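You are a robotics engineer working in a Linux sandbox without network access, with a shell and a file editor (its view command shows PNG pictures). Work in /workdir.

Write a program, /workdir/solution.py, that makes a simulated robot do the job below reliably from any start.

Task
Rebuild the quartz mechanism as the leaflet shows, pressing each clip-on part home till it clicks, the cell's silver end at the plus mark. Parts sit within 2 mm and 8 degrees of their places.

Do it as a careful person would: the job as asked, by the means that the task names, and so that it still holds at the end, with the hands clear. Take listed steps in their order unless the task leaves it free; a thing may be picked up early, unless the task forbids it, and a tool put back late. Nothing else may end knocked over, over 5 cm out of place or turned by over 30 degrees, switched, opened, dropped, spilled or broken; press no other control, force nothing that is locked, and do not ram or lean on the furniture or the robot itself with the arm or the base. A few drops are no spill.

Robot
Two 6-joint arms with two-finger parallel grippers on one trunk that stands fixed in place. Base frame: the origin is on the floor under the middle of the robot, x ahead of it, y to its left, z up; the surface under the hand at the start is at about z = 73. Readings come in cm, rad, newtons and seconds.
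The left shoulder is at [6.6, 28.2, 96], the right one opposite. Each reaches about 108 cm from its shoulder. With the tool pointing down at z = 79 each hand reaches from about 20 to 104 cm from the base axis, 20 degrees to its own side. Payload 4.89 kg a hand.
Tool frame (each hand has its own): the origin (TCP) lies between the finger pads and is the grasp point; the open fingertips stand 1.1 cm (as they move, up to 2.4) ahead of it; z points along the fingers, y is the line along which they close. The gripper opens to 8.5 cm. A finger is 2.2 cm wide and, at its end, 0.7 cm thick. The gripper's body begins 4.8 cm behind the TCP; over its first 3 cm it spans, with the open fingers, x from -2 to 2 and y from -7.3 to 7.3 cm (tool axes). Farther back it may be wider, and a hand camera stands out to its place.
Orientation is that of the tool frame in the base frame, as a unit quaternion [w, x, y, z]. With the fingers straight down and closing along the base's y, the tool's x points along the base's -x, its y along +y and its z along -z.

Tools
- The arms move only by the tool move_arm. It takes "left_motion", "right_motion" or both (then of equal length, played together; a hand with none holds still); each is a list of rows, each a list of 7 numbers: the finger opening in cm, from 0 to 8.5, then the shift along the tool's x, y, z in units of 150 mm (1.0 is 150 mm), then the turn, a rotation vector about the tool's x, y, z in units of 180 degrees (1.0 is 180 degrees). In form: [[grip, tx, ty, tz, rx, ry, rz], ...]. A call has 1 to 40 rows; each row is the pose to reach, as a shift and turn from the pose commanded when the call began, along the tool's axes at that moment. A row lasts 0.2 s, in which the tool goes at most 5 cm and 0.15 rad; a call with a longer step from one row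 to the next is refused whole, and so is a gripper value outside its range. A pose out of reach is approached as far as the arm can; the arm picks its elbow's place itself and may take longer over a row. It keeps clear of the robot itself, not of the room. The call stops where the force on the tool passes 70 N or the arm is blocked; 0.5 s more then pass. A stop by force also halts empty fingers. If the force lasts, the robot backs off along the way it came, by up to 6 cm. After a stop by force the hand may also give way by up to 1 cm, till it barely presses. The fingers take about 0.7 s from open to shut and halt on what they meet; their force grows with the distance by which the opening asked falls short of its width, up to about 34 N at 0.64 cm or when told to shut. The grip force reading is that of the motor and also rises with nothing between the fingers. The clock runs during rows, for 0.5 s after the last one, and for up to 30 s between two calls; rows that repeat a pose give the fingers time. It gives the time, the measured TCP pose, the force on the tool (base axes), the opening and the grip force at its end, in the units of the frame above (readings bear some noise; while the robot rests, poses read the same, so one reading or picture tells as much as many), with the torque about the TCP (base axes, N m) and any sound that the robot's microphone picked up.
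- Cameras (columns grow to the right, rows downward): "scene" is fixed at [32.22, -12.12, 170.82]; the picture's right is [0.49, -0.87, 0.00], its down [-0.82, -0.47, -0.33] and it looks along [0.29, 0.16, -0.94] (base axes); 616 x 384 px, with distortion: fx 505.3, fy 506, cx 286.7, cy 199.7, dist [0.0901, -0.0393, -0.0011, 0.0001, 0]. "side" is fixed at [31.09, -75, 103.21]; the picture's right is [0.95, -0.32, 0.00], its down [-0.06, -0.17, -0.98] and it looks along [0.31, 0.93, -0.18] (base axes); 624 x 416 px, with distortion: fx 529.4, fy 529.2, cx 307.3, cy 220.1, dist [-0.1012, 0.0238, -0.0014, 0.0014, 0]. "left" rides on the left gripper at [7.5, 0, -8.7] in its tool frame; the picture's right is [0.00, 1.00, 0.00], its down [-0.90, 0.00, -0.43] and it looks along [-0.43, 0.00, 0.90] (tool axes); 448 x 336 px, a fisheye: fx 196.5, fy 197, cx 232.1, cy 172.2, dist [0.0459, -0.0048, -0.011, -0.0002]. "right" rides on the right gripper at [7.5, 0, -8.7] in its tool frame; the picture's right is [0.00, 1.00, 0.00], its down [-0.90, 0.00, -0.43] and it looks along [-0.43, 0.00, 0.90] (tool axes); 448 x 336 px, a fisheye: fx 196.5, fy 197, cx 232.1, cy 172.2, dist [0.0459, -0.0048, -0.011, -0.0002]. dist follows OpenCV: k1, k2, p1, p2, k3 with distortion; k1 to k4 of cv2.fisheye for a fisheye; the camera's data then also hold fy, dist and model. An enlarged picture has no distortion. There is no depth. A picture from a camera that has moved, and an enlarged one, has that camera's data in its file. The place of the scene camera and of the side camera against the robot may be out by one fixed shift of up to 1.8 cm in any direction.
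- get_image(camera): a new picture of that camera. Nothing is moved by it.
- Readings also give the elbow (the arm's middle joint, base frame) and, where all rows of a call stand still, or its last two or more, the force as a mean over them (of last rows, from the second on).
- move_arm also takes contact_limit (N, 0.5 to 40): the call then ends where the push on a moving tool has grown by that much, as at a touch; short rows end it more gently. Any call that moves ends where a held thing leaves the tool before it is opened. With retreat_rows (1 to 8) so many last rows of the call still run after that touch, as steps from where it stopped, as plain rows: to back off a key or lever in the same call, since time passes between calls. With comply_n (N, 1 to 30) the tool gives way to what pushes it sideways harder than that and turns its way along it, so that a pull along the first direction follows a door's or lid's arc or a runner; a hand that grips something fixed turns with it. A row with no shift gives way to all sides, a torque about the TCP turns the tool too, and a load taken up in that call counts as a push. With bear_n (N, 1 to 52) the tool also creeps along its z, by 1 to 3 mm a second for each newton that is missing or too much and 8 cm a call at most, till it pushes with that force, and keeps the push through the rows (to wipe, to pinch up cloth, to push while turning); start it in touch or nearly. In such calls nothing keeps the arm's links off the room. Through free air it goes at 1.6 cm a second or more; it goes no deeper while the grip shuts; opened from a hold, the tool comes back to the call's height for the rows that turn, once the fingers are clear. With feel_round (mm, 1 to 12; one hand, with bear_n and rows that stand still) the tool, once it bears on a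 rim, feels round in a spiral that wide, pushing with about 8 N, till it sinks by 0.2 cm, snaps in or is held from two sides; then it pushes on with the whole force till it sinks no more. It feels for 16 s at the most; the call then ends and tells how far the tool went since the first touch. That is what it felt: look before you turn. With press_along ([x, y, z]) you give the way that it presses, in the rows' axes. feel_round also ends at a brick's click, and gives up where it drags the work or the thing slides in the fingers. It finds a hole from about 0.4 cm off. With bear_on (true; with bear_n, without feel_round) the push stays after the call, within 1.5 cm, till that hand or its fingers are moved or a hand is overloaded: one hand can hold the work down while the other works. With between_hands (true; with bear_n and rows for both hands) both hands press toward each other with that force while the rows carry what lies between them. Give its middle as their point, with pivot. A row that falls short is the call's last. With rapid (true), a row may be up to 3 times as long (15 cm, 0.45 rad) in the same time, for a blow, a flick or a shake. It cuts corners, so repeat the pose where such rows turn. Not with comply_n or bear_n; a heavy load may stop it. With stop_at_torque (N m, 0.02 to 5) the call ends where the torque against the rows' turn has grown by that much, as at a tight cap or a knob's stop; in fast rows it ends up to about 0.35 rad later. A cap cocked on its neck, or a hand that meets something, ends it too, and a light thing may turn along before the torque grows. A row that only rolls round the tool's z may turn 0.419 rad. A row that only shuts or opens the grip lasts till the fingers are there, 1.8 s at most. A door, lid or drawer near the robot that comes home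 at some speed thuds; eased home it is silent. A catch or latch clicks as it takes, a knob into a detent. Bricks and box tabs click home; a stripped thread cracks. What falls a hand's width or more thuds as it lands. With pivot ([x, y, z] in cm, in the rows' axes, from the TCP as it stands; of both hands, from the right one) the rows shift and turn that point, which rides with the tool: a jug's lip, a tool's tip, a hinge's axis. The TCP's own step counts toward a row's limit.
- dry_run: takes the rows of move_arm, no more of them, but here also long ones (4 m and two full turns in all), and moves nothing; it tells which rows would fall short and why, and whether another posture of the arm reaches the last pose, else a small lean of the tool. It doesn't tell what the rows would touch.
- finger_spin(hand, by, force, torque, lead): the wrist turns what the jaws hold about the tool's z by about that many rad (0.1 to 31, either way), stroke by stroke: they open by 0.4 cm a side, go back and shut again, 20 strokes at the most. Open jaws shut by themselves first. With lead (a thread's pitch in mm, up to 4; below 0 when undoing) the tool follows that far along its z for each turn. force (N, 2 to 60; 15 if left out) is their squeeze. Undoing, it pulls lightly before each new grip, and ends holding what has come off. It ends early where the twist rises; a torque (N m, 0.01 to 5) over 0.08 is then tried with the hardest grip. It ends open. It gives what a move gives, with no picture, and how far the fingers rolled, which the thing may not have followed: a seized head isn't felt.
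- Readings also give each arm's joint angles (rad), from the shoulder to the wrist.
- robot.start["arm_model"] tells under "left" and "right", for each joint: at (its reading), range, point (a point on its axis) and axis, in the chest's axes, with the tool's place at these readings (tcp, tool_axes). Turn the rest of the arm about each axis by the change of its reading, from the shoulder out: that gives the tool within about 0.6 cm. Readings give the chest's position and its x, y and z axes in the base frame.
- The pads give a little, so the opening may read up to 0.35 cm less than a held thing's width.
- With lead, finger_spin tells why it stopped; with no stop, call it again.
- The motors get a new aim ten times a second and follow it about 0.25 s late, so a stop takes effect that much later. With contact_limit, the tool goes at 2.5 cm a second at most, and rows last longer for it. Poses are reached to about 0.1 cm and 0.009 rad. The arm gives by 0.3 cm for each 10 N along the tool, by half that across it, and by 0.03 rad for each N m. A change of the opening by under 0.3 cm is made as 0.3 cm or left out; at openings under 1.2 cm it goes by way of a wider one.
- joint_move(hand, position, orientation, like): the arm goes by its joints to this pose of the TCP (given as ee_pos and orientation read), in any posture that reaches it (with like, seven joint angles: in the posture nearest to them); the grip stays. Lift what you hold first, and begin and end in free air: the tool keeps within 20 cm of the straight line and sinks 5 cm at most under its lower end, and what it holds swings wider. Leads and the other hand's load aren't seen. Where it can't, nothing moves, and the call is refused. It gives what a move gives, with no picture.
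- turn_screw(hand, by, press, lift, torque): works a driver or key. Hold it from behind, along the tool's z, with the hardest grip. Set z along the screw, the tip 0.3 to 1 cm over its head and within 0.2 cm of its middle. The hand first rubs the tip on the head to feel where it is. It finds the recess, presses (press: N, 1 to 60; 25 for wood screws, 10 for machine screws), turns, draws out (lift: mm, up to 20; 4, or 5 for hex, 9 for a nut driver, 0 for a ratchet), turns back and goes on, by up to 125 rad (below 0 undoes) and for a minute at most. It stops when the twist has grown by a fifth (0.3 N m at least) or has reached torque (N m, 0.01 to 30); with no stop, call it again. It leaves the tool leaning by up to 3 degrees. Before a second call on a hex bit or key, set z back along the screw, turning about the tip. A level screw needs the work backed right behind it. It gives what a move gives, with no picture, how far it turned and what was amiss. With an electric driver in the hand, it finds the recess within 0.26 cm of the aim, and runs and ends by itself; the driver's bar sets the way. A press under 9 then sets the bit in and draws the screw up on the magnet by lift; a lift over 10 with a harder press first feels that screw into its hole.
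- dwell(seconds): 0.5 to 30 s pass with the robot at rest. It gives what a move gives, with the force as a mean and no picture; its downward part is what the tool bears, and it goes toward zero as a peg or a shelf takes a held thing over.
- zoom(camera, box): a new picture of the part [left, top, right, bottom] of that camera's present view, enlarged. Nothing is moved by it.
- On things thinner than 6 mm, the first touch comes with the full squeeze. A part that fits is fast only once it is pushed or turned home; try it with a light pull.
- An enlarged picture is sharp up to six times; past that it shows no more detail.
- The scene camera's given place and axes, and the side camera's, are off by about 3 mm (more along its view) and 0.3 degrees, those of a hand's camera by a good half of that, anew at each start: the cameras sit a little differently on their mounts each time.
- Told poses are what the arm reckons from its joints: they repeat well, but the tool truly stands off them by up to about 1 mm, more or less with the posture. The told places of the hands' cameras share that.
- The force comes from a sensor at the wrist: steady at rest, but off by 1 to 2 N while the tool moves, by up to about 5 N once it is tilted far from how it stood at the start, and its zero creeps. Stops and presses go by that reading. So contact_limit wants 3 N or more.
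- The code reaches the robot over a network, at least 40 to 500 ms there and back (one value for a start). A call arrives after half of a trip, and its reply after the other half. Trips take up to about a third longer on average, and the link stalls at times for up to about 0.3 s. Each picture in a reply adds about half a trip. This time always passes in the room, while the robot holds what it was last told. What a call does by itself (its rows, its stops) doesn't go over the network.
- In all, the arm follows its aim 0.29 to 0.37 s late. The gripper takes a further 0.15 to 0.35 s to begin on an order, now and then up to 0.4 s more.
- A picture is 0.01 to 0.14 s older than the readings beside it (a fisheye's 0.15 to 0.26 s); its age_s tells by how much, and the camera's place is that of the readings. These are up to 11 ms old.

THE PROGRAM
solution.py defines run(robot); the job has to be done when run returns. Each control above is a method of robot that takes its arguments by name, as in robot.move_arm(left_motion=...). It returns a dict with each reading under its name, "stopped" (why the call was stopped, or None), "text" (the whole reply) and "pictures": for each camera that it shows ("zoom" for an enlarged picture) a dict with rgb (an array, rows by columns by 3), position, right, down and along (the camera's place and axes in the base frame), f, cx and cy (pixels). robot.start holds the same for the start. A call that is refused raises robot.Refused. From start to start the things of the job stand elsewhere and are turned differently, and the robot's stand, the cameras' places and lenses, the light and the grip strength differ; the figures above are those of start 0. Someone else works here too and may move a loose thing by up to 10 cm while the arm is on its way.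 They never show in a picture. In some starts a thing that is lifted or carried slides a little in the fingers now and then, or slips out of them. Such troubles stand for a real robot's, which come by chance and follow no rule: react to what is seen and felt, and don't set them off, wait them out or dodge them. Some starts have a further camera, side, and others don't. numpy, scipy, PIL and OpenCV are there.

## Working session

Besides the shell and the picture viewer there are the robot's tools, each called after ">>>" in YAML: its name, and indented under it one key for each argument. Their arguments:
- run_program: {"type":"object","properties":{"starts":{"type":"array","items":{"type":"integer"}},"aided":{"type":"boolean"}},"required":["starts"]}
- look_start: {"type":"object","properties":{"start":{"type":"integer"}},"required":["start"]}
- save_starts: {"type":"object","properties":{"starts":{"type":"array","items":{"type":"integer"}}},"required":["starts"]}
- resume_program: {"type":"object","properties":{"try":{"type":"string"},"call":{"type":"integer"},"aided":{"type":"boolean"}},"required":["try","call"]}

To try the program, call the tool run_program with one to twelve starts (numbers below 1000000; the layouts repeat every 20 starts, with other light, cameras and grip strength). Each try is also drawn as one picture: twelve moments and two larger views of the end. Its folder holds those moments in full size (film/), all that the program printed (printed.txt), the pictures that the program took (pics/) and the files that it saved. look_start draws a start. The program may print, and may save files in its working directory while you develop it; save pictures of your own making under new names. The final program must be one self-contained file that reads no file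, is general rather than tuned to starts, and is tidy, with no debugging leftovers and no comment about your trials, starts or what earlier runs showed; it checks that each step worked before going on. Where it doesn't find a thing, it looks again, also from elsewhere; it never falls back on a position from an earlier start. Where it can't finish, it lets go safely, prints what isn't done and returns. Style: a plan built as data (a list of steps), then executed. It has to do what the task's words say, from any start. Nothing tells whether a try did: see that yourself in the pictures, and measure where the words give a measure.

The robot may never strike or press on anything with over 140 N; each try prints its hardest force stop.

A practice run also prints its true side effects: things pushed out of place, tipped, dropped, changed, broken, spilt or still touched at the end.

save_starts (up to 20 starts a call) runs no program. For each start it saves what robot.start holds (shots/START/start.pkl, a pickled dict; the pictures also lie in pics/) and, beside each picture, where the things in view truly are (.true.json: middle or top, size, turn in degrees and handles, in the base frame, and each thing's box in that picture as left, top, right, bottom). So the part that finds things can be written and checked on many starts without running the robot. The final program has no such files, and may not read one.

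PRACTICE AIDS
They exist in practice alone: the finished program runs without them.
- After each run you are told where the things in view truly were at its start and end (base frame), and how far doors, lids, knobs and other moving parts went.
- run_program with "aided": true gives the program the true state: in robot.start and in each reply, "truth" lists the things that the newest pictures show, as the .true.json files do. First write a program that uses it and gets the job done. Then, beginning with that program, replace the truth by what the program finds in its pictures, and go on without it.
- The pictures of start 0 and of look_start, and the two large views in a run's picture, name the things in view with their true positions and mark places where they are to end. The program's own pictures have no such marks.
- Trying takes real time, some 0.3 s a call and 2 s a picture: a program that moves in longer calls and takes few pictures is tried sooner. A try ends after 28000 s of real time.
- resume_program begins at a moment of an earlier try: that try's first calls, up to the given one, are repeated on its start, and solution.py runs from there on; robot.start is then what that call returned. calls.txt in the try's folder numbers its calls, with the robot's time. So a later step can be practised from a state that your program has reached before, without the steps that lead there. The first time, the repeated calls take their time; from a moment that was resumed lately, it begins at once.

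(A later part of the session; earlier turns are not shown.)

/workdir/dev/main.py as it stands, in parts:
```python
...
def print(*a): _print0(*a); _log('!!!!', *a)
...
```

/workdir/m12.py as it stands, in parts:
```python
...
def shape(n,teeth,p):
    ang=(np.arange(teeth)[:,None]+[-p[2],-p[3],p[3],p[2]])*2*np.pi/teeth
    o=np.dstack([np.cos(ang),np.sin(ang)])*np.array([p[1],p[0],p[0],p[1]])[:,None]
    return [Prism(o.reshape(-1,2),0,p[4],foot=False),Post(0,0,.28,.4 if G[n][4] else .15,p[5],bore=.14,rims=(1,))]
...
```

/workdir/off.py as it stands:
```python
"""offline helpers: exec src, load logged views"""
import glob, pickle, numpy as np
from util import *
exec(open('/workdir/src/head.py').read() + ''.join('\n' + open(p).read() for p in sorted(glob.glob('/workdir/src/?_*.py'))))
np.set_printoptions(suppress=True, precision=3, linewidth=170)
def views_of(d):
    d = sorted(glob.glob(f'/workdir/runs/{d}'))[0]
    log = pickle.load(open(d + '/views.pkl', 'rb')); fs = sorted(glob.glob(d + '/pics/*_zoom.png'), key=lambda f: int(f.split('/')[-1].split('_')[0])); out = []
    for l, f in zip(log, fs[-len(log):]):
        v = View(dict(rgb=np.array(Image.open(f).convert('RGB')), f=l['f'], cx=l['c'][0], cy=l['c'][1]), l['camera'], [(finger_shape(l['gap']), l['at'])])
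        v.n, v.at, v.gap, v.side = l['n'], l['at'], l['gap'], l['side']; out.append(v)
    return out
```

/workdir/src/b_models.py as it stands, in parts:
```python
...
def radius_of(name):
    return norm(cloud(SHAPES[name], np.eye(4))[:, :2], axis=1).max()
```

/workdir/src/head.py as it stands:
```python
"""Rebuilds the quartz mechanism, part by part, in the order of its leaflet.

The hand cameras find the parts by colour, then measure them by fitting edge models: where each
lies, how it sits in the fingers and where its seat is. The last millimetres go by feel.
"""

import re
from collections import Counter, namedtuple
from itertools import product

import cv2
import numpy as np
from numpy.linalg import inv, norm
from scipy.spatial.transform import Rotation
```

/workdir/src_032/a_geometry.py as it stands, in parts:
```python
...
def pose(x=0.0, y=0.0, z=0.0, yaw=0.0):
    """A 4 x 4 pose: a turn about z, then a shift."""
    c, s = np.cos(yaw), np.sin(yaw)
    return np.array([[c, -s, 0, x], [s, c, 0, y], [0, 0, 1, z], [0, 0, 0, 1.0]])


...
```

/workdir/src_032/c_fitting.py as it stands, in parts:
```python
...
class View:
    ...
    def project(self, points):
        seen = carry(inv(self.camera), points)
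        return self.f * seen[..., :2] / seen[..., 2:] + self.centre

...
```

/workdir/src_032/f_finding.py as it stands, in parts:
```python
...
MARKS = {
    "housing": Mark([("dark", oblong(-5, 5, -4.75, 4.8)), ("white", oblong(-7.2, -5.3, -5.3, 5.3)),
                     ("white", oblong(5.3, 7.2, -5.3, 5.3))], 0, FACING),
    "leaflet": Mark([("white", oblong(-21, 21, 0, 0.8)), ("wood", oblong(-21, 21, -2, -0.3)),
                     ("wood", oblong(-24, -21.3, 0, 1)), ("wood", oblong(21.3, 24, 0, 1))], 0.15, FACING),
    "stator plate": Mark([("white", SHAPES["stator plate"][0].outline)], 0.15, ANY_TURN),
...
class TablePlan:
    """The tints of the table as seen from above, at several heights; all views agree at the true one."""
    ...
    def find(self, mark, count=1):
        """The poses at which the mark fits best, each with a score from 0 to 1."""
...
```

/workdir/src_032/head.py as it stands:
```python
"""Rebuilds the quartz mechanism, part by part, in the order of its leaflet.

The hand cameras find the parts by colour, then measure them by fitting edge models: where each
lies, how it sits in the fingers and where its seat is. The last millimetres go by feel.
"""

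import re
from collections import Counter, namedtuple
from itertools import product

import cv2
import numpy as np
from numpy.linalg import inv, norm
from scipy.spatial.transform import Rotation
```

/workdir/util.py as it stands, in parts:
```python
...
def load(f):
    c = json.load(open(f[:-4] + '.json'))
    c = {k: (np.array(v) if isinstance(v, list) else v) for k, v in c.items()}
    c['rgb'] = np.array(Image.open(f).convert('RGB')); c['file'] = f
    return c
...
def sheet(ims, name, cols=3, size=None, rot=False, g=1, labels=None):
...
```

>>> run_program:
  starts: [35,55,45,43,53]

```text
start 35: the program ran to its end; ended at 174 s after 94 calls; force stops 0; side effects: none; picture: runs/038_start35/film.png
truly, at the start (base frame, cm): stator plate middle [60.1, -20.8, 75.0], turned -88.0 degrees; copper coil middle [53.3, -10.9, 75.5], turned -88.0 degrees; rotor middle [41.8, -1.7, 73.9], turned 161.0 degrees; white gear middle [36.3, 4.7, 75.7], turned -86.0 degrees; yellow gear middle [37.2, 28.8, 73.7], turned 81.0 degrees; blue gear middle [58.5, 28.0, 75.5], turned -116.0 degrees; red gear middle [53.7, 18.1, 75.4], turned -116.0 degrees; green gear middle [51.1, 25.5, 75.4], turned -116.0 degrees; circuit card middle [53.3, -16.1, 74.9], turned -88.0 degrees; bridge plate middle [59.4, -13.1, 75.0], turned -88.0 degrees; gold contact middle [53.7, -21.7, 74.9], turned -88.0 degrees; silver contact middle [53.8, -26.0, 74.9], turned -88.0 degrees; smoky cover middle [39.6, 9.1, 74.1], turned 97.0 degrees; setting wheel middle [51.3, -31.9, 73.6], turned 78.0 degrees; hanger plate middle [59.9, -25.9, 75.0], turned -88.0 degrees; red cell middle [49.0, -23.8, 74.7], turned 59.0 degrees
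truly, at the end (base frame, cm): stator plate middle [51.0, 10.3, 73.5], turned -138.0 degrees; copper coil middle [53.3, -10.9, 75.5], turned -88.0 degrees; rotor middle [41.8, -1.7, 73.9], turned 161.0 degrees; white gear middle [36.3, 4.7, 75.7], turned -86.0 degrees; yellow gear middle [37.2, 28.8, 73.7], turned 81.0 degrees; blue gear middle [58.5, 28.0, 75.5], turned -116.0 degrees; red gear middle [53.7, 18.1, 75.4], turned -116.0 degrees; green gear middle [51.1, 25.5, 75.4], turned -116.0 degrees; circuit card middle [53.3, -16.1, 74.9], turned -88.0 degrees; bridge plate middle [59.4, -13.1, 75.0], turned -88.0 degrees; gold contact middle [53.7, -21.7, 74.9], turned -88.0 degrees; silver contact middle [53.8, -26.0, 74.9], turned -88.0 degrees; smoky cover middle [39.6, 9.1, 74.1], turned 97.0 degrees; setting wheel middle [51.3, -31.9, 73.6], turned 78.0 degrees; hanger plate middle [59.9, -25.9, 75.0], turned -88.0 degrees; red cell middle [49.0, -23.8, 74.7], turned 59.0 degrees
line_up (stator plate): stopped in row 6 (right hand): the held thing left the tool; the commanded pose is now the measured one
take (stator plate): the fingers met something over the stator plate
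take (stator plate): the fingers met something over the stator plate
take (stator plate): the fingers met something over the stator plate
take (stator plate): the fingers met something over the stator plate
Not fitted: stator plate, rotor, copper coil, circuit card, white gear, yellow gear, blue gear, green gear, red gear, bridge plate, silver contact, gold contact, smoky cover, hanger plate, setting wheel, red cell
sim time 173.9 cpu 33

start 55: the program ran to its end; ended at 435 s after 334 calls; force stops 0; side effects: none; picture: runs/038_start55/film.png
truly, at the start (base frame, cm): stator plate middle [60.1, -20.8, 75.0], turned -88.0 degrees; copper coil middle [53.3, -10.9, 75.5], turned -88.0 degrees; rotor middle [41.8, -1.7, 73.9], turned 161.0 degrees; white gear middle [36.3, 4.7, 75.7], turned -86.0 degrees; yellow gear middle [37.2, 28.8, 73.7], turned 81.0 degrees; blue gear middle [58.5, 28.0, 75.5], turned -116.0 degrees; red gear middle [53.7, 18.1, 75.4], turned -116.0 degrees; green gear middle [51.1, 25.5, 75.4], turned -116.0 degrees; circuit card middle [53.3, -16.1, 74.9], turned -88.0 degrees; bridge plate middle [59.3, -13.1, 75.0], turned -88.0 degrees; gold contact middle [53.7, -21.7, 74.9], turned -88.0 degrees; silver contact middle [53.8, -26.0, 74.9], turned -88.0 degrees; smoky cover middle [39.6, 9.1, 74.1], turned 97.0 degrees; setting wheel middle [51.3, -32.0, 73.6], turned 78.0 degrees; hanger plate middle [59.9, -25.9, 75.0], turned -88.0 degrees; red cell middle [49.0, -23.8, 74.7], turned 59.0 degrees
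truly, at the end (base frame, cm): stator plate middle [60.1, -20.8, 75.0], turned -88.0 degrees; copper coil middle [53.3, -10.9, 75.5], turned -88.0 degrees; rotor middle [41.8, -1.7, 73.9], turned 161.0 degrees; white gear middle [36.3, 4.7, 75.7], turned -86.0 degrees; yellow gear middle [37.2, 28.8, 73.7], turned 81.0 degrees; blue gear middle [58.5, 28.0, 75.5], turned -116.0 degrees; red gear middle [53.7, 18.1, 75.4], turned -116.0 degrees; green gear middle [51.1, 25.5, 75.4], turned -116.0 degrees; circuit card middle [53.3, -16.1, 74.9], turned -88.0 degrees; bridge plate middle [59.3, -13.1, 75.0], turned -88.0 degrees; gold contact middle [53.7, -21.7, 74.9], turned -88.0 degrees; silver contact middle [53.8, -26.0, 74.9], turned -88.0 degrees; smoky cover middle [39.6, 9.1, 74.1], turned 97.0 degrees; setting wheel middle [51.3, -32.0, 73.6], turned 78.0 degrees; hanger plate middle [59.9, -25.9, 75.0], turned -88.0 degrees; red cell middle [49.0, -23.8, 74.7], turned 59.0 degrees
survey (bench): not found: gear board
survey (bench): not found: gear board
survey (bench): not found: gear board
survey (bench): not found: gear board
survey (bench): not found: gear board
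Not fitted: stator plate, rotor, copper coil, circuit card, white gear, yellow gear, blue gear, green gear, red gear, bridge plate, silver contact, gold contact, smoky cover, hanger plate, setting wheel, red cell
sim time 434.6 cpu 145

start 45: the program ran to its end; ended at 627 s after 406 calls; force stops 0; side effects: none; picture: runs/038_start45/film.png
truly, at the start (base frame, cm): stator plate middle [77.6, -17.0, 75.0], turned -93.0 degrees; copper coil middle [71.7, -6.5, 75.5], turned -93.0 degrees; rotor middle [78.2, 23.6, 73.9], turned 102.0 degrees; white gear middle [67.1, -1.0, 73.8], turned -62.0 degrees; yellow gear middle [72.3, 34.1, 74.7], turned 178.0 degrees; blue gear middle [68.9, 38.7, 75.5], turned -76.0 degrees; red gear middle [71.5, 28.0, 75.4], turned -76.0 degrees; green gear middle [64.8, 32.0, 75.4], turned -76.0 degrees; circuit card middle [71.2, -11.7, 74.9], turned -93.0 degrees; bridge plate middle [77.5, -9.2, 75.0], turned -93.0 degrees; gold contact middle [71.1, -17.3, 74.9], turned -93.0 degrees; silver contact middle [70.9, -21.6, 74.9], turned -93.0 degrees; smoky cover middle [58.6, 12.7, 74.1], turned 137.0 degrees; setting wheel middle [59.0, 3.8, 73.6], turned 108.0 degrees; hanger plate middle [77.0, -22.0, 75.0], turned -93.0 degrees; red cell middle [64.0, -14.7, 74.7], turned 11.0 degrees
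truly, at the end (base frame, cm): stator plate middle [72.5, 10.9, 74.6], turned -90.0 degrees; copper coil middle [72.5, 11.6, 75.2], turned -90.0 degrees; rotor middle [71.5, 10.4, 75.4], turned 155.0 degrees; white gear middle [72.7, 9.4, 75.6], turned -61.0 degrees; yellow gear middle [71.7, 8.0, 75.7], turned -153.0 degrees; blue gear middle [72.8, 6.8, 75.8], turned -56.0 degrees; red gear middle [71.4, 5.5, 75.9], turned -46.0 degrees; green gear middle [73.7, 4.8, 75.9], turned -143.0 degrees; circuit card middle [74.5, 8.4, 75.5], turned -90.0 degrees; bridge plate middle [72.0, 7.1, 76.6], turned -90.0 degrees; gold contact middle [77.4, 5.1, 75.4], turned -90.0 degrees; silver contact middle [77.4, 10.4, 75.4], turned -90.0 degrees; smoky cover middle [72.2, 7.7, 76.0], turned -90.0 degrees; setting wheel middle [73.7, 4.8, 77.7], turned 127.0 degrees; hanger plate middle [80.4, 7.7, 74.6], turned -90.0 degrees; red cell middle [77.4, 7.7, 75.8], turned -90.0 degrees
The mechanism is rebuilt.
sim time 627.0 cpu 40

start 43: the program ran to its end; ended at 493 s after 371 calls; force stops 0; side effects: none; picture: runs/038_start43/film.png
truly, at the start (base frame, cm): stator plate middle [71.8, -19.5, 75.0], turned -101.0 degrees; copper coil middle [67.4, -8.4, 75.5], turned -101.0 degrees; rotor middle [53.1, 20.8, 73.9], turned 33.0 degrees; white gear middle [74.7, 2.7, 73.8], turned -53.0 degrees; yellow gear middle [68.2, 26.7, 73.7], turned 118.0 degrees; blue gear middle [62.4, 28.8, 75.5], turned -90.0 degrees; red gear middle [62.4, 17.8, 75.4], turned -90.0 degrees; green gear middle [56.8, 23.3, 75.4], turned -90.0 degrees; circuit card middle [66.2, -13.4, 74.9], turned -101.0 degrees; bridge plate middle [72.8, -11.8, 75.0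], turned -101.0 degrees; gold contact middle [65.4, -19.0, 74.9], turned -101.0 degrees; silver contact middle [64.6, -23.2, 74.9], turned -101.0 degrees; smoky cover middle [47.7, -10.4, 74.1], turned 177.0 degrees; setting wheel middle [44.5, 9.7, 73.6], turned -17.0 degrees; hanger plate middle [70.6, -24.4, 75.0], turned -101.0 degrees; red cell middle [61.9, -27.5, 74.3], turned 91.0 degrees
truly, at the end (base frame, cm): stator plate middle [62.6, 5.9, 74.6], turned -90.0 degrees; copper coil middle [62.6, 6.6, 75.2], turned -90.0 degrees; rotor middle [61.5, 5.4, 75.4], turned 81.0 degrees; white gear middle [74.7, 2.7, 73.8], turned -53.0 degrees; yellow gear middle [68.2, 26.7, 73.7], turned 118.0 degrees; blue gear middle [62.4, 28.8, 75.5], turned -90.0 degrees; red gear middle [62.4, 17.8, 75.4], turned -90.0 degrees; green gear middle [56.8, 23.3, 75.4], turned -90.0 degrees; circuit card middle [64.8, -12.4, 74.1], turned -109.0 degrees; bridge plate middle [72.8, -11.8, 75.0], turned -101.0 degrees; gold contact middle [65.4, -19.0, 74.9], turned -101.0 degrees; silver contact middle [64.6, -23.2, 74.9], turned -101.0 degrees; smoky cover middle [47.7, -10.4, 74.1], turned 177.0 degrees; setting wheel middle [44.5, 9.7, 73.6], turned -17.0 degrees; hanger plate middle [70.6, -24.4, 75.0], turned -101.0 degrees; red cell middle [61.8, -27.5, 74.3], turned 91.0 degrees
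examine (circuit card): stopped in row 6 (right hand): the held thing left the tool; the commanded pose is now the measured one
take (circuit card): not found: circuit card
take (circuit card): not found: circuit card
take (circuit card): not found: circuit card
take (circuit card): not found: circuit card
Not fitted: circuit card, white gear, yellow gear, blue gear, green gear, red gear, bridge plate, silver contact, gold contact, smoky cover, hanger plate, setting wheel, red cell
sim time 493.4 cpu 122

start 53: the program ran to its end; ended at 680 s after 410 calls; force stops 0; side effects: none; picture: runs/038_start53/film.png
truly, at the start (base frame, cm): stator plate middle [73.4, -17.2, 75.0], turned -97.0 degrees; copper coil middle [68.2, -6.4, 75.5], turned -97.0 degrees; rotor middle [64.7, 17.7, 73.9], turned -140.0 degrees; white gear middle [57.4, 40.2, 73.8], turned 138.0 degrees; yellow gear middle [51.8, 16.9, 73.7], turned -142.0 degrees; blue gear middle [74.6, 35.7, 75.5], turned -105.0 degrees; red gear middle [71.7, 25.1, 75.4], turned -105.0 degrees; green gear middle [67.7, 31.9, 75.4], turned -105.0 degrees; circuit card middle [67.4, -11.5, 74.9], turned -97.0 degrees; bridge plate middle [73.8, -9.5, 75.0], turned -97.0 degrees; gold contact middle [66.9, -17.1, 74.9], turned -97.0 degrees; silver contact middle [66.4, -21.4, 74.9], turned -97.0 degrees; smoky cover middle [49.9, -18.8, 74.1], turned -62.0 degrees; setting wheel middle [56.8, 12.6, 73.6], turned 17.0 degrees; hanger plate middle [72.4, -22.2, 75.0], turned -97.0 degrees; red cell middle [67.1, -0.7, 73.7], turned -177.0 degrees
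truly, at the end (base frame, cm): stator plate middle [67.6, 10.9, 74.6], turned -90.0 degrees; copper coil middle [67.6, 11.7, 75.2], turned -90.0 degrees; rotor middle [66.6, 10.5, 75.4], turned -81.0 degrees; white gear middle [67.8, 9.5, 75.6], turned 84.0 degrees; yellow gear middle [66.8, 8.0, 75.7], turned -91.0 degrees; blue gear middle [67.9, 6.7, 75.8], turned -78.0 degrees; red gear middle [66.5, 5.5, 75.9], turned -78.0 degrees; green gear middle [68.8, 4.8, 75.9], turned -178.0 degrees; circuit card middle [69.6, 8.4, 75.5], turned -90.0 degrees; bridge plate middle [67.0, 7.1, 76.6], turned -90.0 degrees; gold contact middle [72.4, 5.1, 75.4], turned -90.0 degrees; silver contact middle [72.4, 10.4, 75.4], turned -90.0 degrees; smoky cover middle [67.3, 7.7, 76.0], turned -90.0 degrees; setting wheel middle [68.7, 4.8, 77.7], turned 37.0 degrees; hanger plate middle [75.5, 7.7, 74.6], turned -90.0 degrees; red cell middle [67.1, -0.7, 73.7], turned -177.0 degrees
take (red cell): the fingers met something over the red cell
take (red cell): the fingers met something over the red cell
take (red cell): the fingers met something over the red cell
take (red cell): the fingers met something over the red cell
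take (red cell): the fingers met something over the red cell
Not fitted: red cell
sim time 680.4 cpu 39
```

```bash
cd /workdir && grep -n "find\|LIKE" runs/038_start55/log.txt | head -14; grep -n "== take red cell" runs/038_start53/log.txt; awk '/== take red cell/{f=1} f' runs/038_start53/log.txt | cut -c1-220 | head -30; grep "find\|LIKE" runs/038_start53/log.txt | head -20
```

```text
79:   find housing 0.64 [54.   2.7 74. ] -90
80:   find leaflet 0.72 [48.7 11.8 73. ] -90
81:   find board 0.32 [ 54.3 -18.8  73. ] -88
82:   find board 0.06 [ 47.2 -18.5  73. ] -106
83:   find red cell 0.78 [ 48.8 -23.8  74. ] 60
84:   LIKELIEST red cell 0.55 [ 48.8 -23.8  74. ]
85:   find yellow gear 0.98 [37.2 28.8 73. ] 0
86:   LIKELIEST yellow gear 0.65 [37.2 28.8 73. ]
87:   find white gear 0.94 [36.3  4.7 75. ] 0
88:   LIKELIEST white gear 0.65 [36.3  4.7 75. ]
89:   find setting wheel 0.5 [ 76.  -18.2  73. ] 0
90:   LIKELIEST setting wheel 0.38 [ 51.2 -31.5  73. ]
91:   find rotor 0.83 [ 76.5 -22.8  73. ] 0
92:   LIKELIEST rotor 0.44 [41.8 -1.8 73. ]
709:== take red cell c374 t618
721:== take red cell c381 t630
733:== take red cell c388 t642
745:== take red cell c395 t654
757:== take red cell c402 t665
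== take red cell c374 t618
 c375 t620 l n7 g3.00  -> [67.2, -0.87, 80.65] gap 2.99 F [0.61, 0.54, 0.26] 
   fit266 red cell measure pic[376] sup 0.81 at [67.107 -0.729 72.993] yaw -177.2 d [ 0.    0.   -0.01] r [-0.  -0.9 -1.2]
   fit267 red cell measure pic[376] sup 0.81 at [67.107 -0.729 72.994] yaw -177.2 d [ 0.   -0.07 -0.01] r [ 0.  -0.9  2.8]
   fit268 red cell measure pic[376] sup 0.29 at [67.075 -0.522 73.004] yaw -172.4 d [0.01 0.01 0.  ] r [-0.  -0.1 -0.4]
 c377 t622 l n1 g2.44  -> [67.15, -0.68, 80.56] gap 2.48 F [0.6, 1.2, -0.1] 
 c378 t624 l n9 g2.44 con4.0 -> [67.17, -0.67, 76.93] gap 2.48 F [0.2, -0.2, 0.5] 
 c379 t626 l n3 g2.44  -> [67.17, -0.68, 76.95] gap 2.48 F [0.36, -0.21, 0.6] 
 c380 t627 l n3 g2.44 con4.0 -> [67.2, -0.73, 75.91] gap 2.48 F [0.3, 0.0, 1.3] stopped in row 3 (left hand): the force on the tool changed by as much as was asked
!!!! take (red cell): the fingers met something over the red cell
== recover red cell c380 t627
 c381 t630 l n7 g2.44  -> [67.15, -0.73, 83.36] gap 2.48 F [0.5, 0.3, 0.2] 
== take red cell c381 t630
 c382 t632 l n6 g3.00  -> [67.13, -0.74, 80.63] gap 2.99 F [0.47, 0.83, -0.22] 
   fit269 red cell measure pic[383] sup 0.83 at [67.111 -0.712 72.985] yaw -177.3 d [ 0.01  0.   -0.01] r [-0.  -1.  -0.1]
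   fit270 red cell measure pic[383] sup 0.25 at [67.112 -0.544 73.005] yaw -172.9 d [-0.02 -0.02  0.  ] r [ 0.  -0.   0.3]
   fit271 red cell measure pic[383] sup 0.81 at [67.111 -0.712 72.986] yaw -177.3 d [-0.   -0.04 -0.01] r [ 0.  -1.   3.9]
 c384 t634 l n1 g2.44  -> [67.13, -0.73, 80.64] gap 2.48 F [0.4, 0.9, -0.1] 
 c385 t636 l n9 g2.44 con4.0 -> [67.11, -0.73, 76.93] gap 2.48 F [0.2, 0.8, 0.9] 
 c386 t638 l n3 g2.44  -> [67.11, -0.73, 76.95] gap 2.48 F [0.51, 0.68, 0.9] 
 c387 t639 l n3 g2.44 con4.0 -> [67.11, -0.73, 75.88] gap 2.48 F [0.4, 0.4, 0.7] stopped in row 3 (left hand): the force on the tool changed by as much as was asked
!!!! take (red cell): the fingers met something over the red cell
== recover red cell c387 t639
 c388 t642 l n7 g2.44  -> [67.22, -0.68, 83.38] gap 2.48 F [1.0, 1.1, 0.0] 
== take red cell c388 t642
 c389 t644 l n6 g3.00  -> [67.2, -0.66, 80.59] gap 2.99 F [0.89, 0.04, 0.47] 
   fit272 red cell measure pic[390] sup 0.81 at [67.094 -0.684 73.002] yaw -177.3 d [-0.    0.01  0.  ] r [-0.  -0.8  0. ]
   fit273 red cell measure pic[390] sup 0.28 at [67.062 -0.51  73.004] yaw -172.7 d [ 0.02 -0.03  0.  ] r [ 0.  -0.9  0.6]
   fit274 red cell measure pic[390] sup 0.82 at [67.094 -0.684 73.003] yaw -177.3 d [-0.   -0.01  0.  ] r [ 0.  -0.8  4. ]
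 c391 t646 l n1 g2.44  -> [67.14, -0.62, 80.58] gap 2.48 F [1.2, -0.6, 1.2] 
   find housing 0.6 [69.   7.7 73. ] -90
   find leaflet 0.92 [85.2 17.3 74. ] -80
   find board 0.77 [ 68.2 -14.3  73. ] -98
   find board 0.86 [70.3 31.2 73. ] -106
   find red cell 0.63 [67.2 -0.8 73. ] 180
   LIKELIEST red cell 0.48 [67.2 -0.8 73. ]
   find yellow gear 0.87 [51.7 16.8 73. ] 0
   LIKELIEST yellow gear 0.52 [51.7 16.8 73. ]
   find white gear 0.92 [57.3 40.2 73. ] 0
   LIKELIEST white gear 0.67 [57.3 40.2 73. ]
   find setting wheel 0.72 [56.7 12.7 73. ] 0
   LIKELIEST setting wheel 0.57 [56.7 12.7 73. ]
   find rotor 0.6 [64.5 17.7 73. ] 0
   LIKELIEST rotor 0.48 [64.5 17.7 73. ]
   find smoky cover 0.66 [ 50.  -18.8  73. ] 114
   LIKELIEST smoky cover 0.28 [ 50.  -18.8  73. ]
```

```bash
cd /workdir && cat > t4.py <<'E'
from off import *
V=views_of('038_start55')
V=[v for v in V if v.n<45][-16:]
print([v.n for v in V])
sheet([v.rgb for v in V[8:16]],'a',4,400,rot=True,labels=[v.n for v in V[8:16]])
E
python3 t4.py
```

```text
[23, 24, 25, 28, 29, 30, 31, 33, 34, 35, 36, 39, 40, 41, 42, 44]
```

View /workdir/v/a.png

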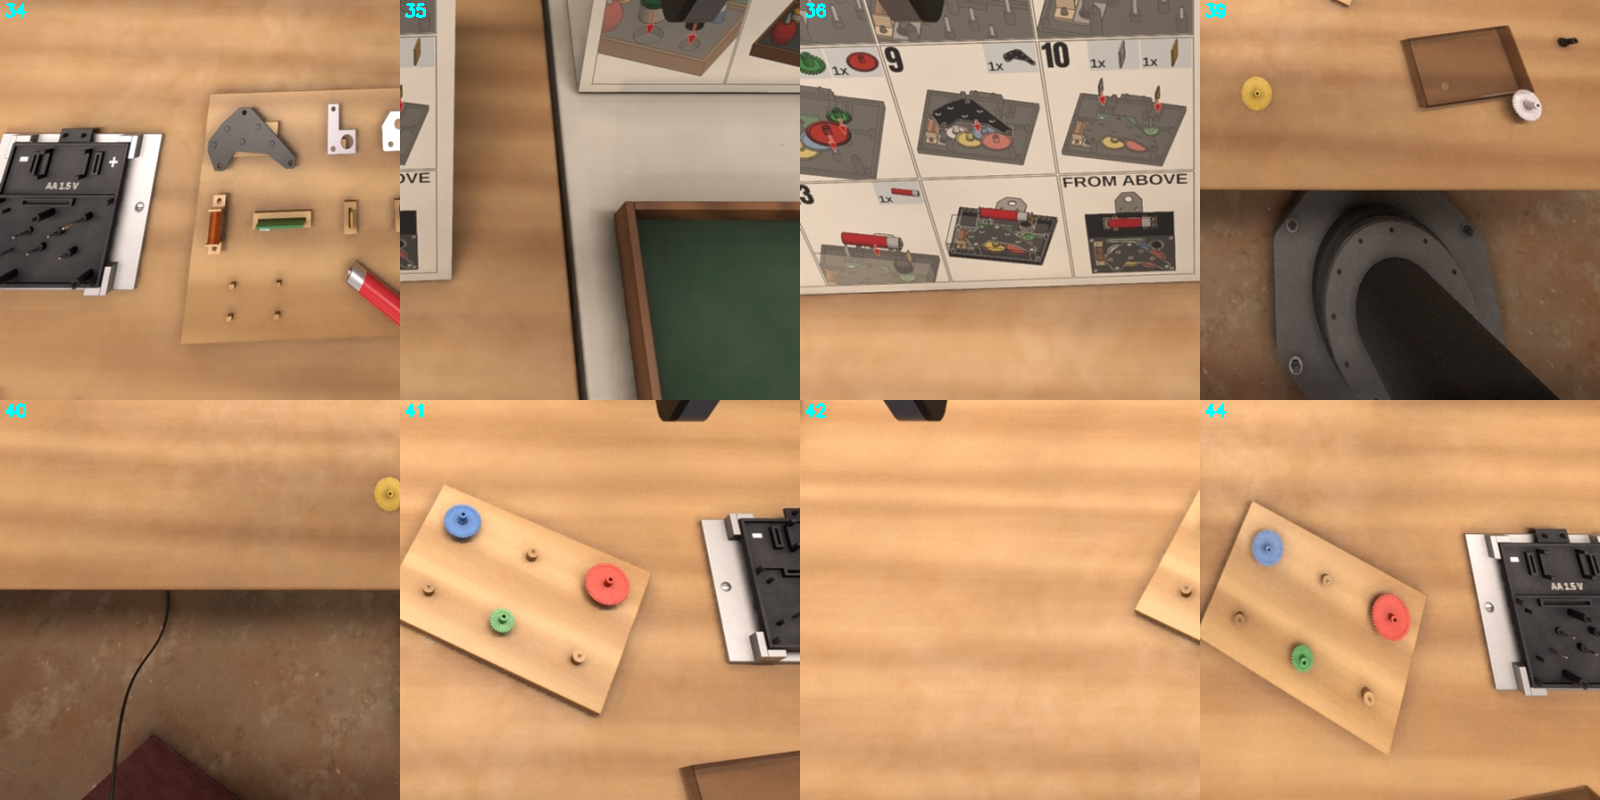

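```bash
cd /workdir && cat >> off.py <<'E'
_views_of = views_of
def views_of(d):
    out = _views_of(d); d = sorted(glob.glob(f'/workdir/runs/{d}'))[0]; log = {l['n']: l for l in pickle.load(open(d + '/views.pkl', 'rb'))}
    for v in out: v.finger_row = log[v.n].get('row', np.inf)
    return out
PAL = {"wood": (170,130,80), "smoke": (110,70,30), "white": (255,255,255), "dark": (20,20,20), "yellow": (255,230,0), "blue": (60,110,255), "green": (0,200,0), "red": (255,0,0), "copper": (200,80,0), "gold": (150,150,0), "steel": (150,150,170)}
def plan_image(plan, k=0):
    return sum(plan.layers[k][t][..., None] * np.array(PAL[t]) for t in plan.layers[k])[::-1, ::-1]
E
cat > t4.py <<'E'
from off import *
V=views_of('038_start55')
V=[v for v in V if 20<v.n<48][:16]
print([v.n for v in V])
P=TablePlan(V)
print([(f.pose[:3,3],round(f.support,2)) for f in P.find(MARKS['leaflet'],3)])
sheet([plan_image(P,0)],'a',1,(564*2,456*2))
sheet([v.rgb for v in V],'b',8,200,rot=True,labels=[v.n for v in V])
E
python3 t4.py
```

```text
[22, 23, 24, 25, 28, 29, 30, 31, 33, 34, 35, 36, 39, 40, 41, 42]
[(array([48.667,  2.667, 74.   ]), 0.69), (array([48.833,  5.   , 74.   ]), 0.69), (array([49.   , 12.333, 74.   ]), 0.69)]
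```

View /workdir/v/a.png

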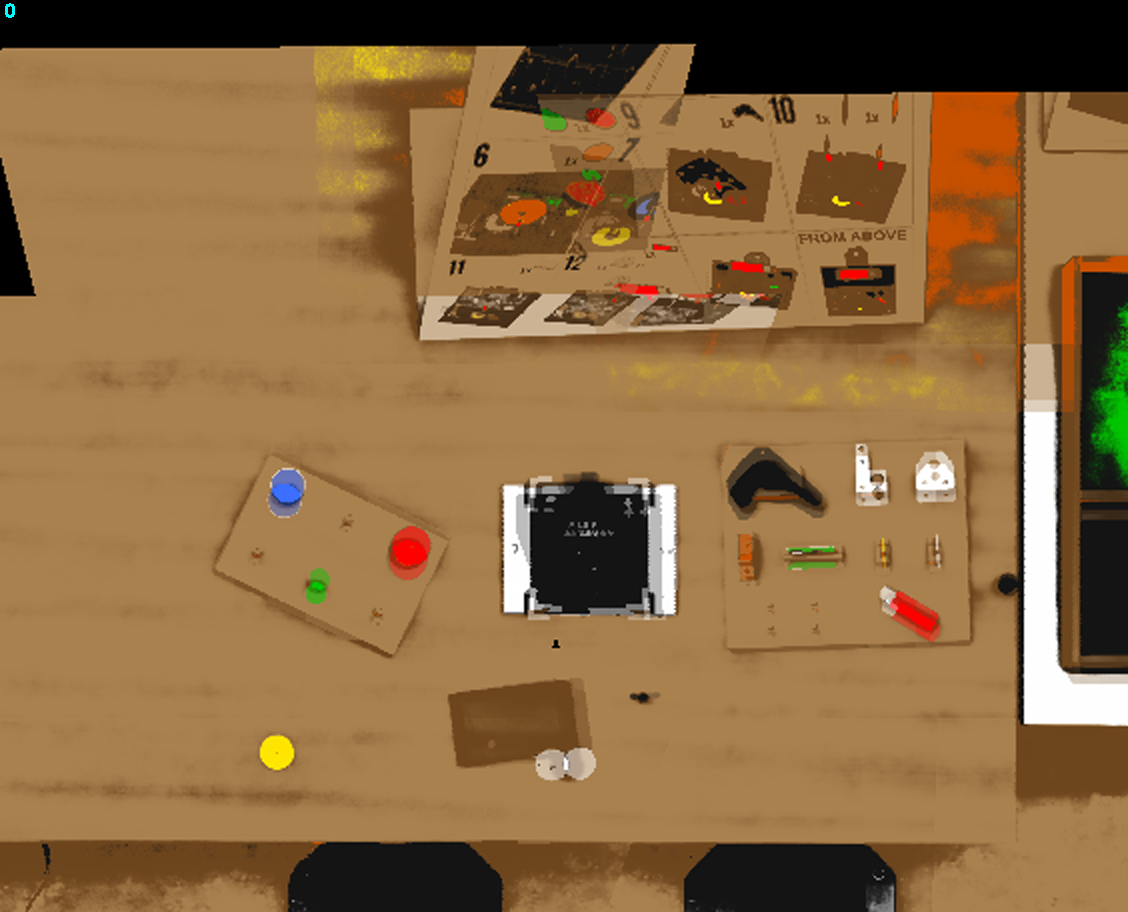

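```bash
cd /workdir && cat > drops.py <<'E'
import glob,re,ast,numpy as np
def samples():
    out=[]
    for d in sorted(glob.glob('/workdir/runs/037_*'),key=lambda d:int(d.split('start')[1])):
        for l in open(d+'/log.txt'):
            if l.startswith('SAMPLE'): s=ast.literal_eval(l[7:]); s['run']=d.split('/')[-1]; out.append(s)
    return out
if __name__=='__main__':
    S=samples(); print(S[0])
    for n in sorted({s['name'] for s in S}):
        print(n.ljust(15),' '.join(f"{s['run'][9:]}:{s['tilt']:.0f}/{s['centre'][2]-73:.1f}/{np.hypot(*(np.array(s['centre'][:2])-s['lost'][:2])):.0f}" for s in S if s['name']==n))
E
python3 drops.py; grep -h "ERR\|UNSEEN" runs/037_*/log.txt | cut -c1-100
```

```text
{'name': 'white gear', 'centre': [61.3, 3.8, 75.1], 'size': [2.3, 2.3, 1.6], 'yaw': -7.0, 'tilt': 119, 'foot_top_z': [73.5, 76.7], 'lost': [63.6, 9.1, 83.4], 'views': [42, 44, 46], 'run': '037_start0'}
blue gear       0:0/1.6/6 1:0/1.6/8 2:0/0.6/12 4:0/1.6/6 6:0/1.6/8 7:27/1.2/11 8:0/1.6/9 10:0/1.6/7 14:4/0.7/10 16:0/1.6/8
bridge plate    0:6/0.9/10 1:29/0.8/7 2:4/0.9/9 4:9/0.4/10 6:23/1.2/9 7:49/1.9/5 8:137/1.1/13 10:27/1.3/10 14:28/0.8/7 16:19/1.9/12
circuit card    0:79/3.1/3 4:90/3.4/1 6:111/2.2/3 7:102/0.8/7 8:63/2.3/3 10:87/2.7/1 14:76/0.1/10 16:64/3.4/4
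copper coil     0:14/1.3/6 1:0/0.6/8 2:90/0.6/10 4:0/0.6/14 6:16/1.1/9 7:0/0.6/14 10:90/0.8/9 14:0/0.6/9 16:91/1.4/10
gold contact    0:85/1.1/4 1:85/1.1/8 2:85/1.1/7 4:66/1.4/7 6:85/1.1/8 7:90/1.1/10 8:90/1.1/7 10:90/1.1/7 14:85/1.1/8 16:85/1.1/8
green gear      0:118/0.5/9 1:0/0.5/10 2:118/0.5/6 4:118/0.5/9 6:0/0.5/8 7:0/0.5/7 8:0/0.5/8 10:0/0.5/8 14:118/0.5/8 16:0/0.5/8
hanger plate    0:0/2.0/9 1:0/2.0/8 2:0/2.0/8 4:21/1.6/7 6:21/1.6/8 7:0/1.1/8 8:0/1.1/7 10:6/2.1/8 14:0/1.1/8 16:0/2.0/8
red cell        0:45/0.9/8 1:34/0.7/9 2:47/0.7/8 6:10/0.7/12 7:23/1.1/8 8:85/0.7/9 10:165/1.0/8 14:135/0.8/8 16:121/2.2/7
red gear        0:25/1.0/7 1:0/0.5/10 2:0/1.5/7 4:0/0.5/8 7:20/1.9/8 8:0/1.5/9 10:0/0.5/6 14:0/1.5/7 16:0/1.5/9
rotor           0:0/0.9/4 1:95/0.3/5 2:95/0.3/6 4:0/2.4/6 6:0/2.4/7 8:0/0.9/3 10:79/2.1/8 14:0/0.9/9 16:0/3.1/9
setting wheel   0:0/0.6/9 1:0/0.6/7 2:180/0.6/12 4:87/0.7/10 6:0/0.6/9 7:87/0.7/9 8:90/0.7/8 10:0/0.6/19 16:0/0.6/8
silver contact  0:90/1.1/7 1:90/1.1/7 2:90/1.1/9 4:90/1.6/10 6:85/1.1/12 7:85/1.6/6 8:90/1.1/8 10:50/1.6/7 14:90/1.1/7 16:90/1.1/9
smoky cover     0:0/1.1/7 1:11/2.0/10 2:2/1.2/8 4:0/1.1/7 6:5/1.3/4 7:153/2.3/5 8:11/2.0/9 10:0/1.1/10 14:15/1.8/5 16:0/1.1/4
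stator plate    0:180/0.1/7 1:16/2.2/8 2:0/0.1/10 4:9/0.4/8 6:31/1.1/9 7:180/0.1/7 8:180/0.1/7 10:19/2.2/10 14:180/0.1/7 16:9/0.4/7
white gear      0:119/2.1/6 1:0/0.8/14 2:0/0.8/8 4:0/2.7/5 6:119/0.6/8 7:0/0.8/8 8:0/0.8/8 10:119/2.1/4 14:0/0.8/9 16:0/0.8/6
yellow gear     0:0/0.7/8 2:0/0.7/8 4:0/0.7/6 6:129/0.6/9 7:0/0.7/9 8:0/0.7/7 10:129/0.6/9 16:0/0.7/7
ERR yellow gear Trouble('the fingers missed the yellow gear')
ERR circuit card Trouble('stopped in row 3 (right hand): the held thing left the tool; the commanded
ERR yellow gear Trouble('no second survey')
ERR setting wheel Trouble('no second survey')
ERR circuit card Trouble('no second survey')
ERR red cell Trouble('the left arm fell short')
ERR red gear Trouble('stopped in row 3 (left hand): the held thing left the tool; the commanded pose
ERR rotor Trouble('no second survey')
ERR copper coil Trouble('the fingers met something over the copper coil')
```

```bash
cd /workdir && cat > t5.py <<'E'
import sys
from off import *
from drops import samples
S=samples(); cache={}
def VV(run):
    if run not in cache: cache[run]={v.n:v for v in views_of(run)}
    return cache[run]
def crop(v,c,r,size=260):
    p=v.project(np.array(c)); h=r*v.f/norm(v.eye-c)
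    M=np.array([[2*h/size,0,p[0]-h],[0,2*h/size,p[1]-h]])
    return cv2.warpAffine(v.rgb,M,(size,size),flags=cv2.INTER_CUBIC|cv2.WARP_INVERSE_MAP)[::-1,::-1]
if __name__=='__main__':
    ims=[];lab=[]
    for s in S:
        if any(a in s['name'] for a in sys.argv[3:]):
            for k in eval(sys.argv[2]):
                ims.append(crop(VV(s['run'])[s['views'][k]],s['centre'],float(sys.argv[1]))); lab.append(f"{s['run'][9:]} {s['name'][:3]} {s['tilt']}")
    sheet(ims,'a',8 if len(ims)>24 else 6,200 if len(ims)>24 else 260,labels=lab,g=0.8)
E
python3 t5.py 1.8 0,2 contact
```

```text
(no output)
```

View /workdir/v/a.png

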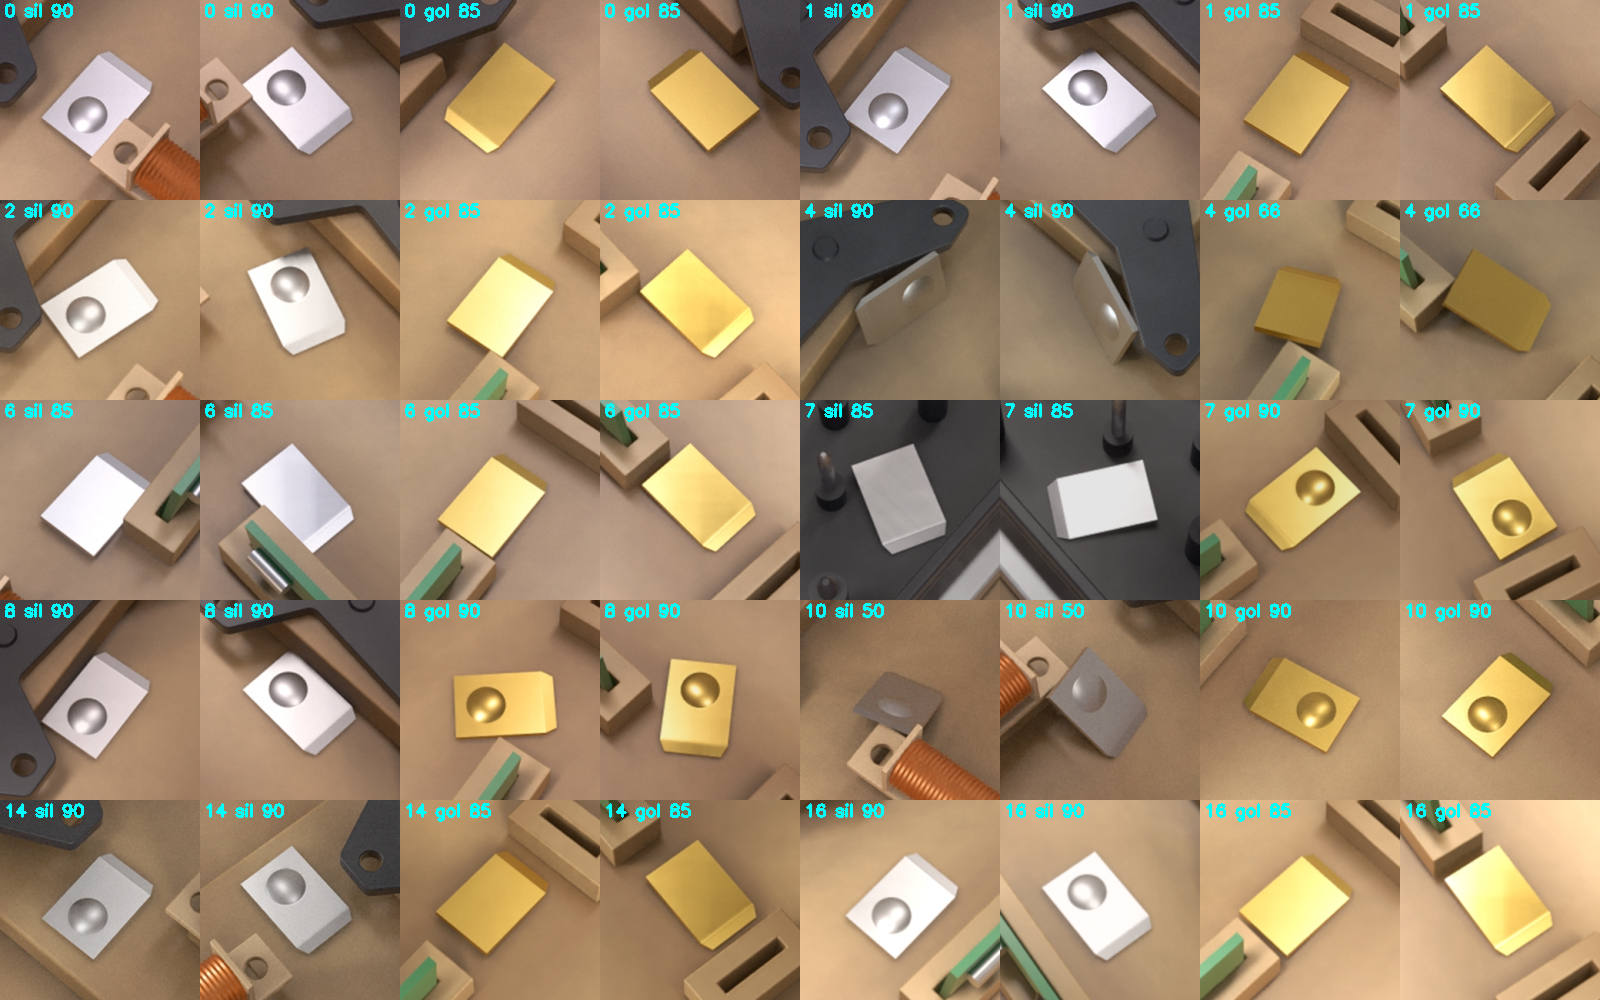

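```bash
cd /workdir && python3 t5.py 2.6 1, card coil rotor wheel
```

```text
(no output)
```

View /workdir/v/a.png

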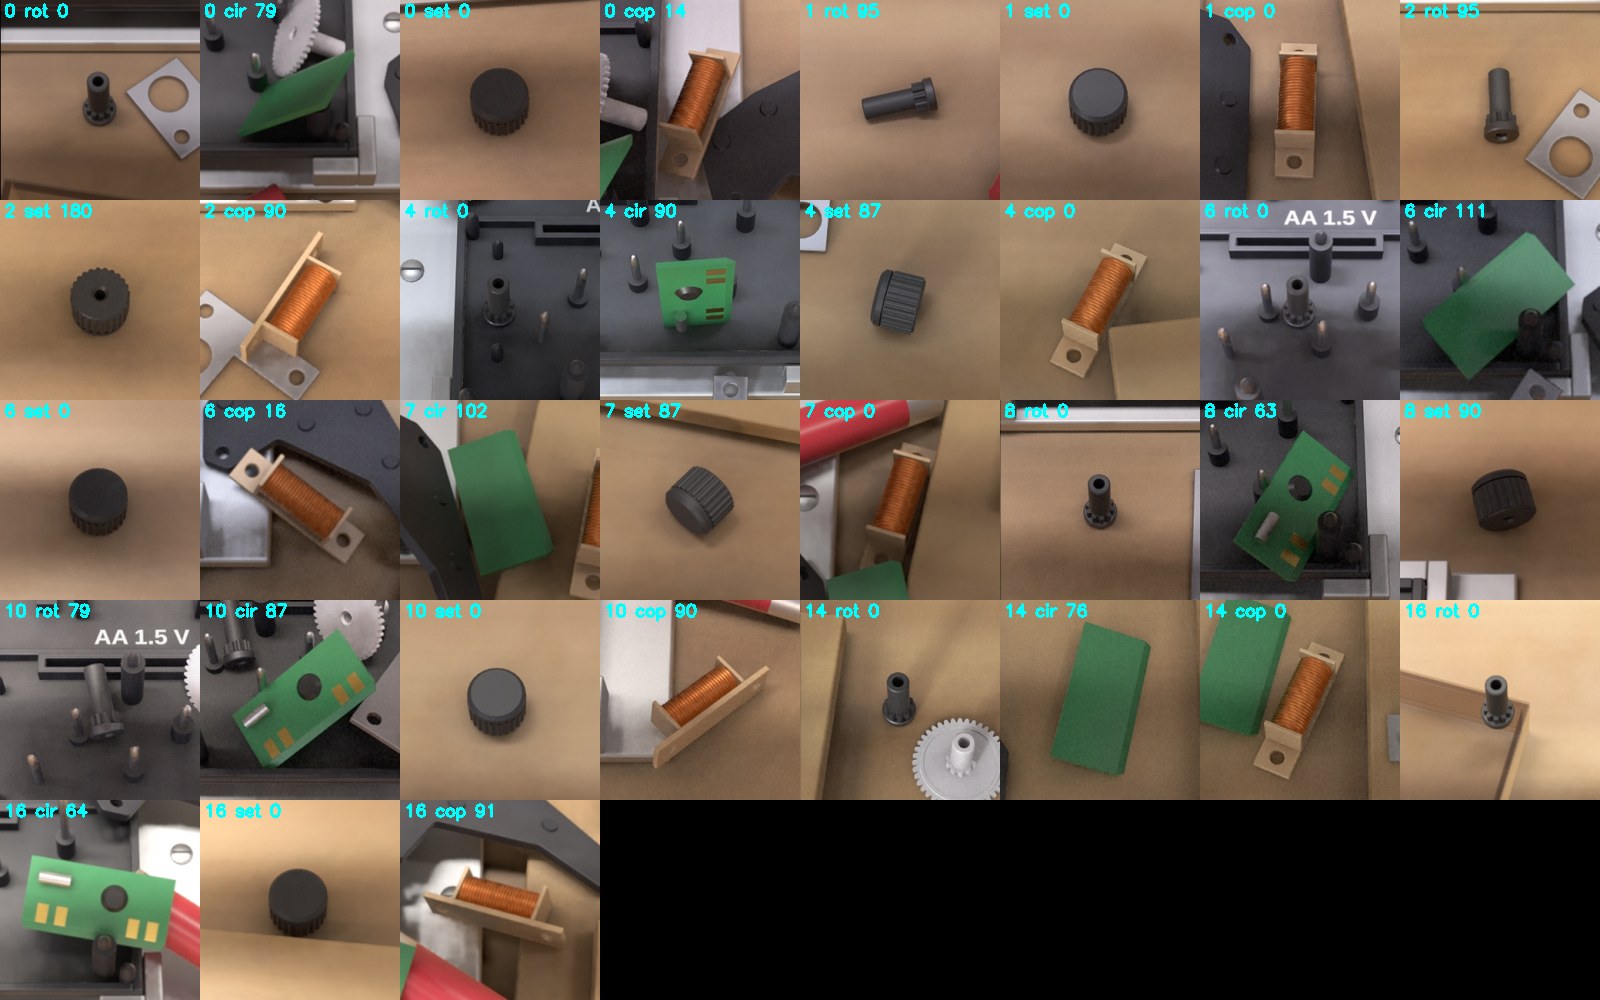

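```bash
cd /workdir && cat > t6.py <<'E'
from t5 import *
ims=[];lab=[]
for s in S:
    if 'gear' in s['name'] and s['tilt']>10 or s['name'] in('stator plate','hanger plate') and s['run'][9:] in '0 1 4 6 7 10'.split() or s['name'] in ('bridge plate','smoky cover') and s['run'][9:] in '1 4 7 8'.split():
        ims.append(crop(VV(s['run'])[s['views'][1]],s['centre'],radius_of(s['name'])+.8)); lab.append(f"{s['run'][9:]} {s['name'][:3]} {s['tilt']}")
sheet(ims,'a',8,200,labels=lab,g=0.8)
E
python3 t6.py; python3 - <<'E'
import pickle,numpy as np
np.set_printoptions(precision=2,suppress=True)
for s in range(20):
    st=pickle.load(open(f'/workdir/shots/{s}/start.pkl','rb')); c=st['pictures']['scene']
    print(s,np.array(c['position']),np.array(c['along']),c['rgb'].shape[:2],round(c['f']), end=' | ' if s%2==0 else '\n')
E
```

```text
0 [ 32.22 -12.12 170.82] [ 0.29  0.16 -0.94] (384, 616) 505 | 1 [ 92.32 -19.18 157.95] [-0.48  0.35 -0.81] (384, 616) 381
2 [ 90.54 -30.33 152.01] [-0.5   0.41 -0.76] (384, 616) 457 | 3 [ 17.38 -69.12 134.18] [ 0.47  0.72 -0.52] (384, 616) 530
4 [ 20.67  -8.42 167.65] [ 0.3   0.2  -0.93] (384, 616) 466 | 5 [ 84.99  68.73 139.9 ] [-0.26 -0.68 -0.69] (384, 616) 452
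6 [ 28.71   7.11 170.54] [ 0.29  0.04 -0.96] (384, 616) 525 | 7 [ 52.43  23.56 171.54] [ 0.19 -0.21 -0.96] (384, 616) 486
8 [  9.9   59.03 147.13] [ 0.5  -0.45 -0.74] (384, 616) 530 | 9 [ 19.15  22.78 171.1 ] [ 0.29 -0.11 -0.95] (384, 616) 500
10 [ 30.94 -10.05 168.74] [ 0.29 -0.03 -0.96] (384, 616) 447 | 11 [ 41.5   -9.82 174.4 ] [ 0.16  0.11 -0.98] (384, 616) 462
12 [ 18.26 -12.12 171.82] [ 0.37  0.07 -0.93] (384, 616) 422 | 13 [  2.87  61.72 137.33] [ 0.55 -0.62 -0.56] (384, 616) 503
14 [ 24.34  25.89 171.26] [ 0.29 -0.18 -0.94] (384, 616) 501 | 15 [ 32.89 -18.18 171.17] [ 0.2   0.22 -0.95] (384, 616) 480
16 [ 54.78  -4.07 174.11] [ 0.14  0.1  -0.98] (384, 616) 482 | 17 [ 50.25 -15.23 174.74] [ 0.    0.05 -1.  ] (384, 616) 438
18 [ 34.62  -6.18 168.23] [ 0.31  0.05 -0.95] (384, 616) 468 | 19 [ 18.88  -2.71 168.89] [ 0.37  0.13 -0.92] (384, 616) 484
```

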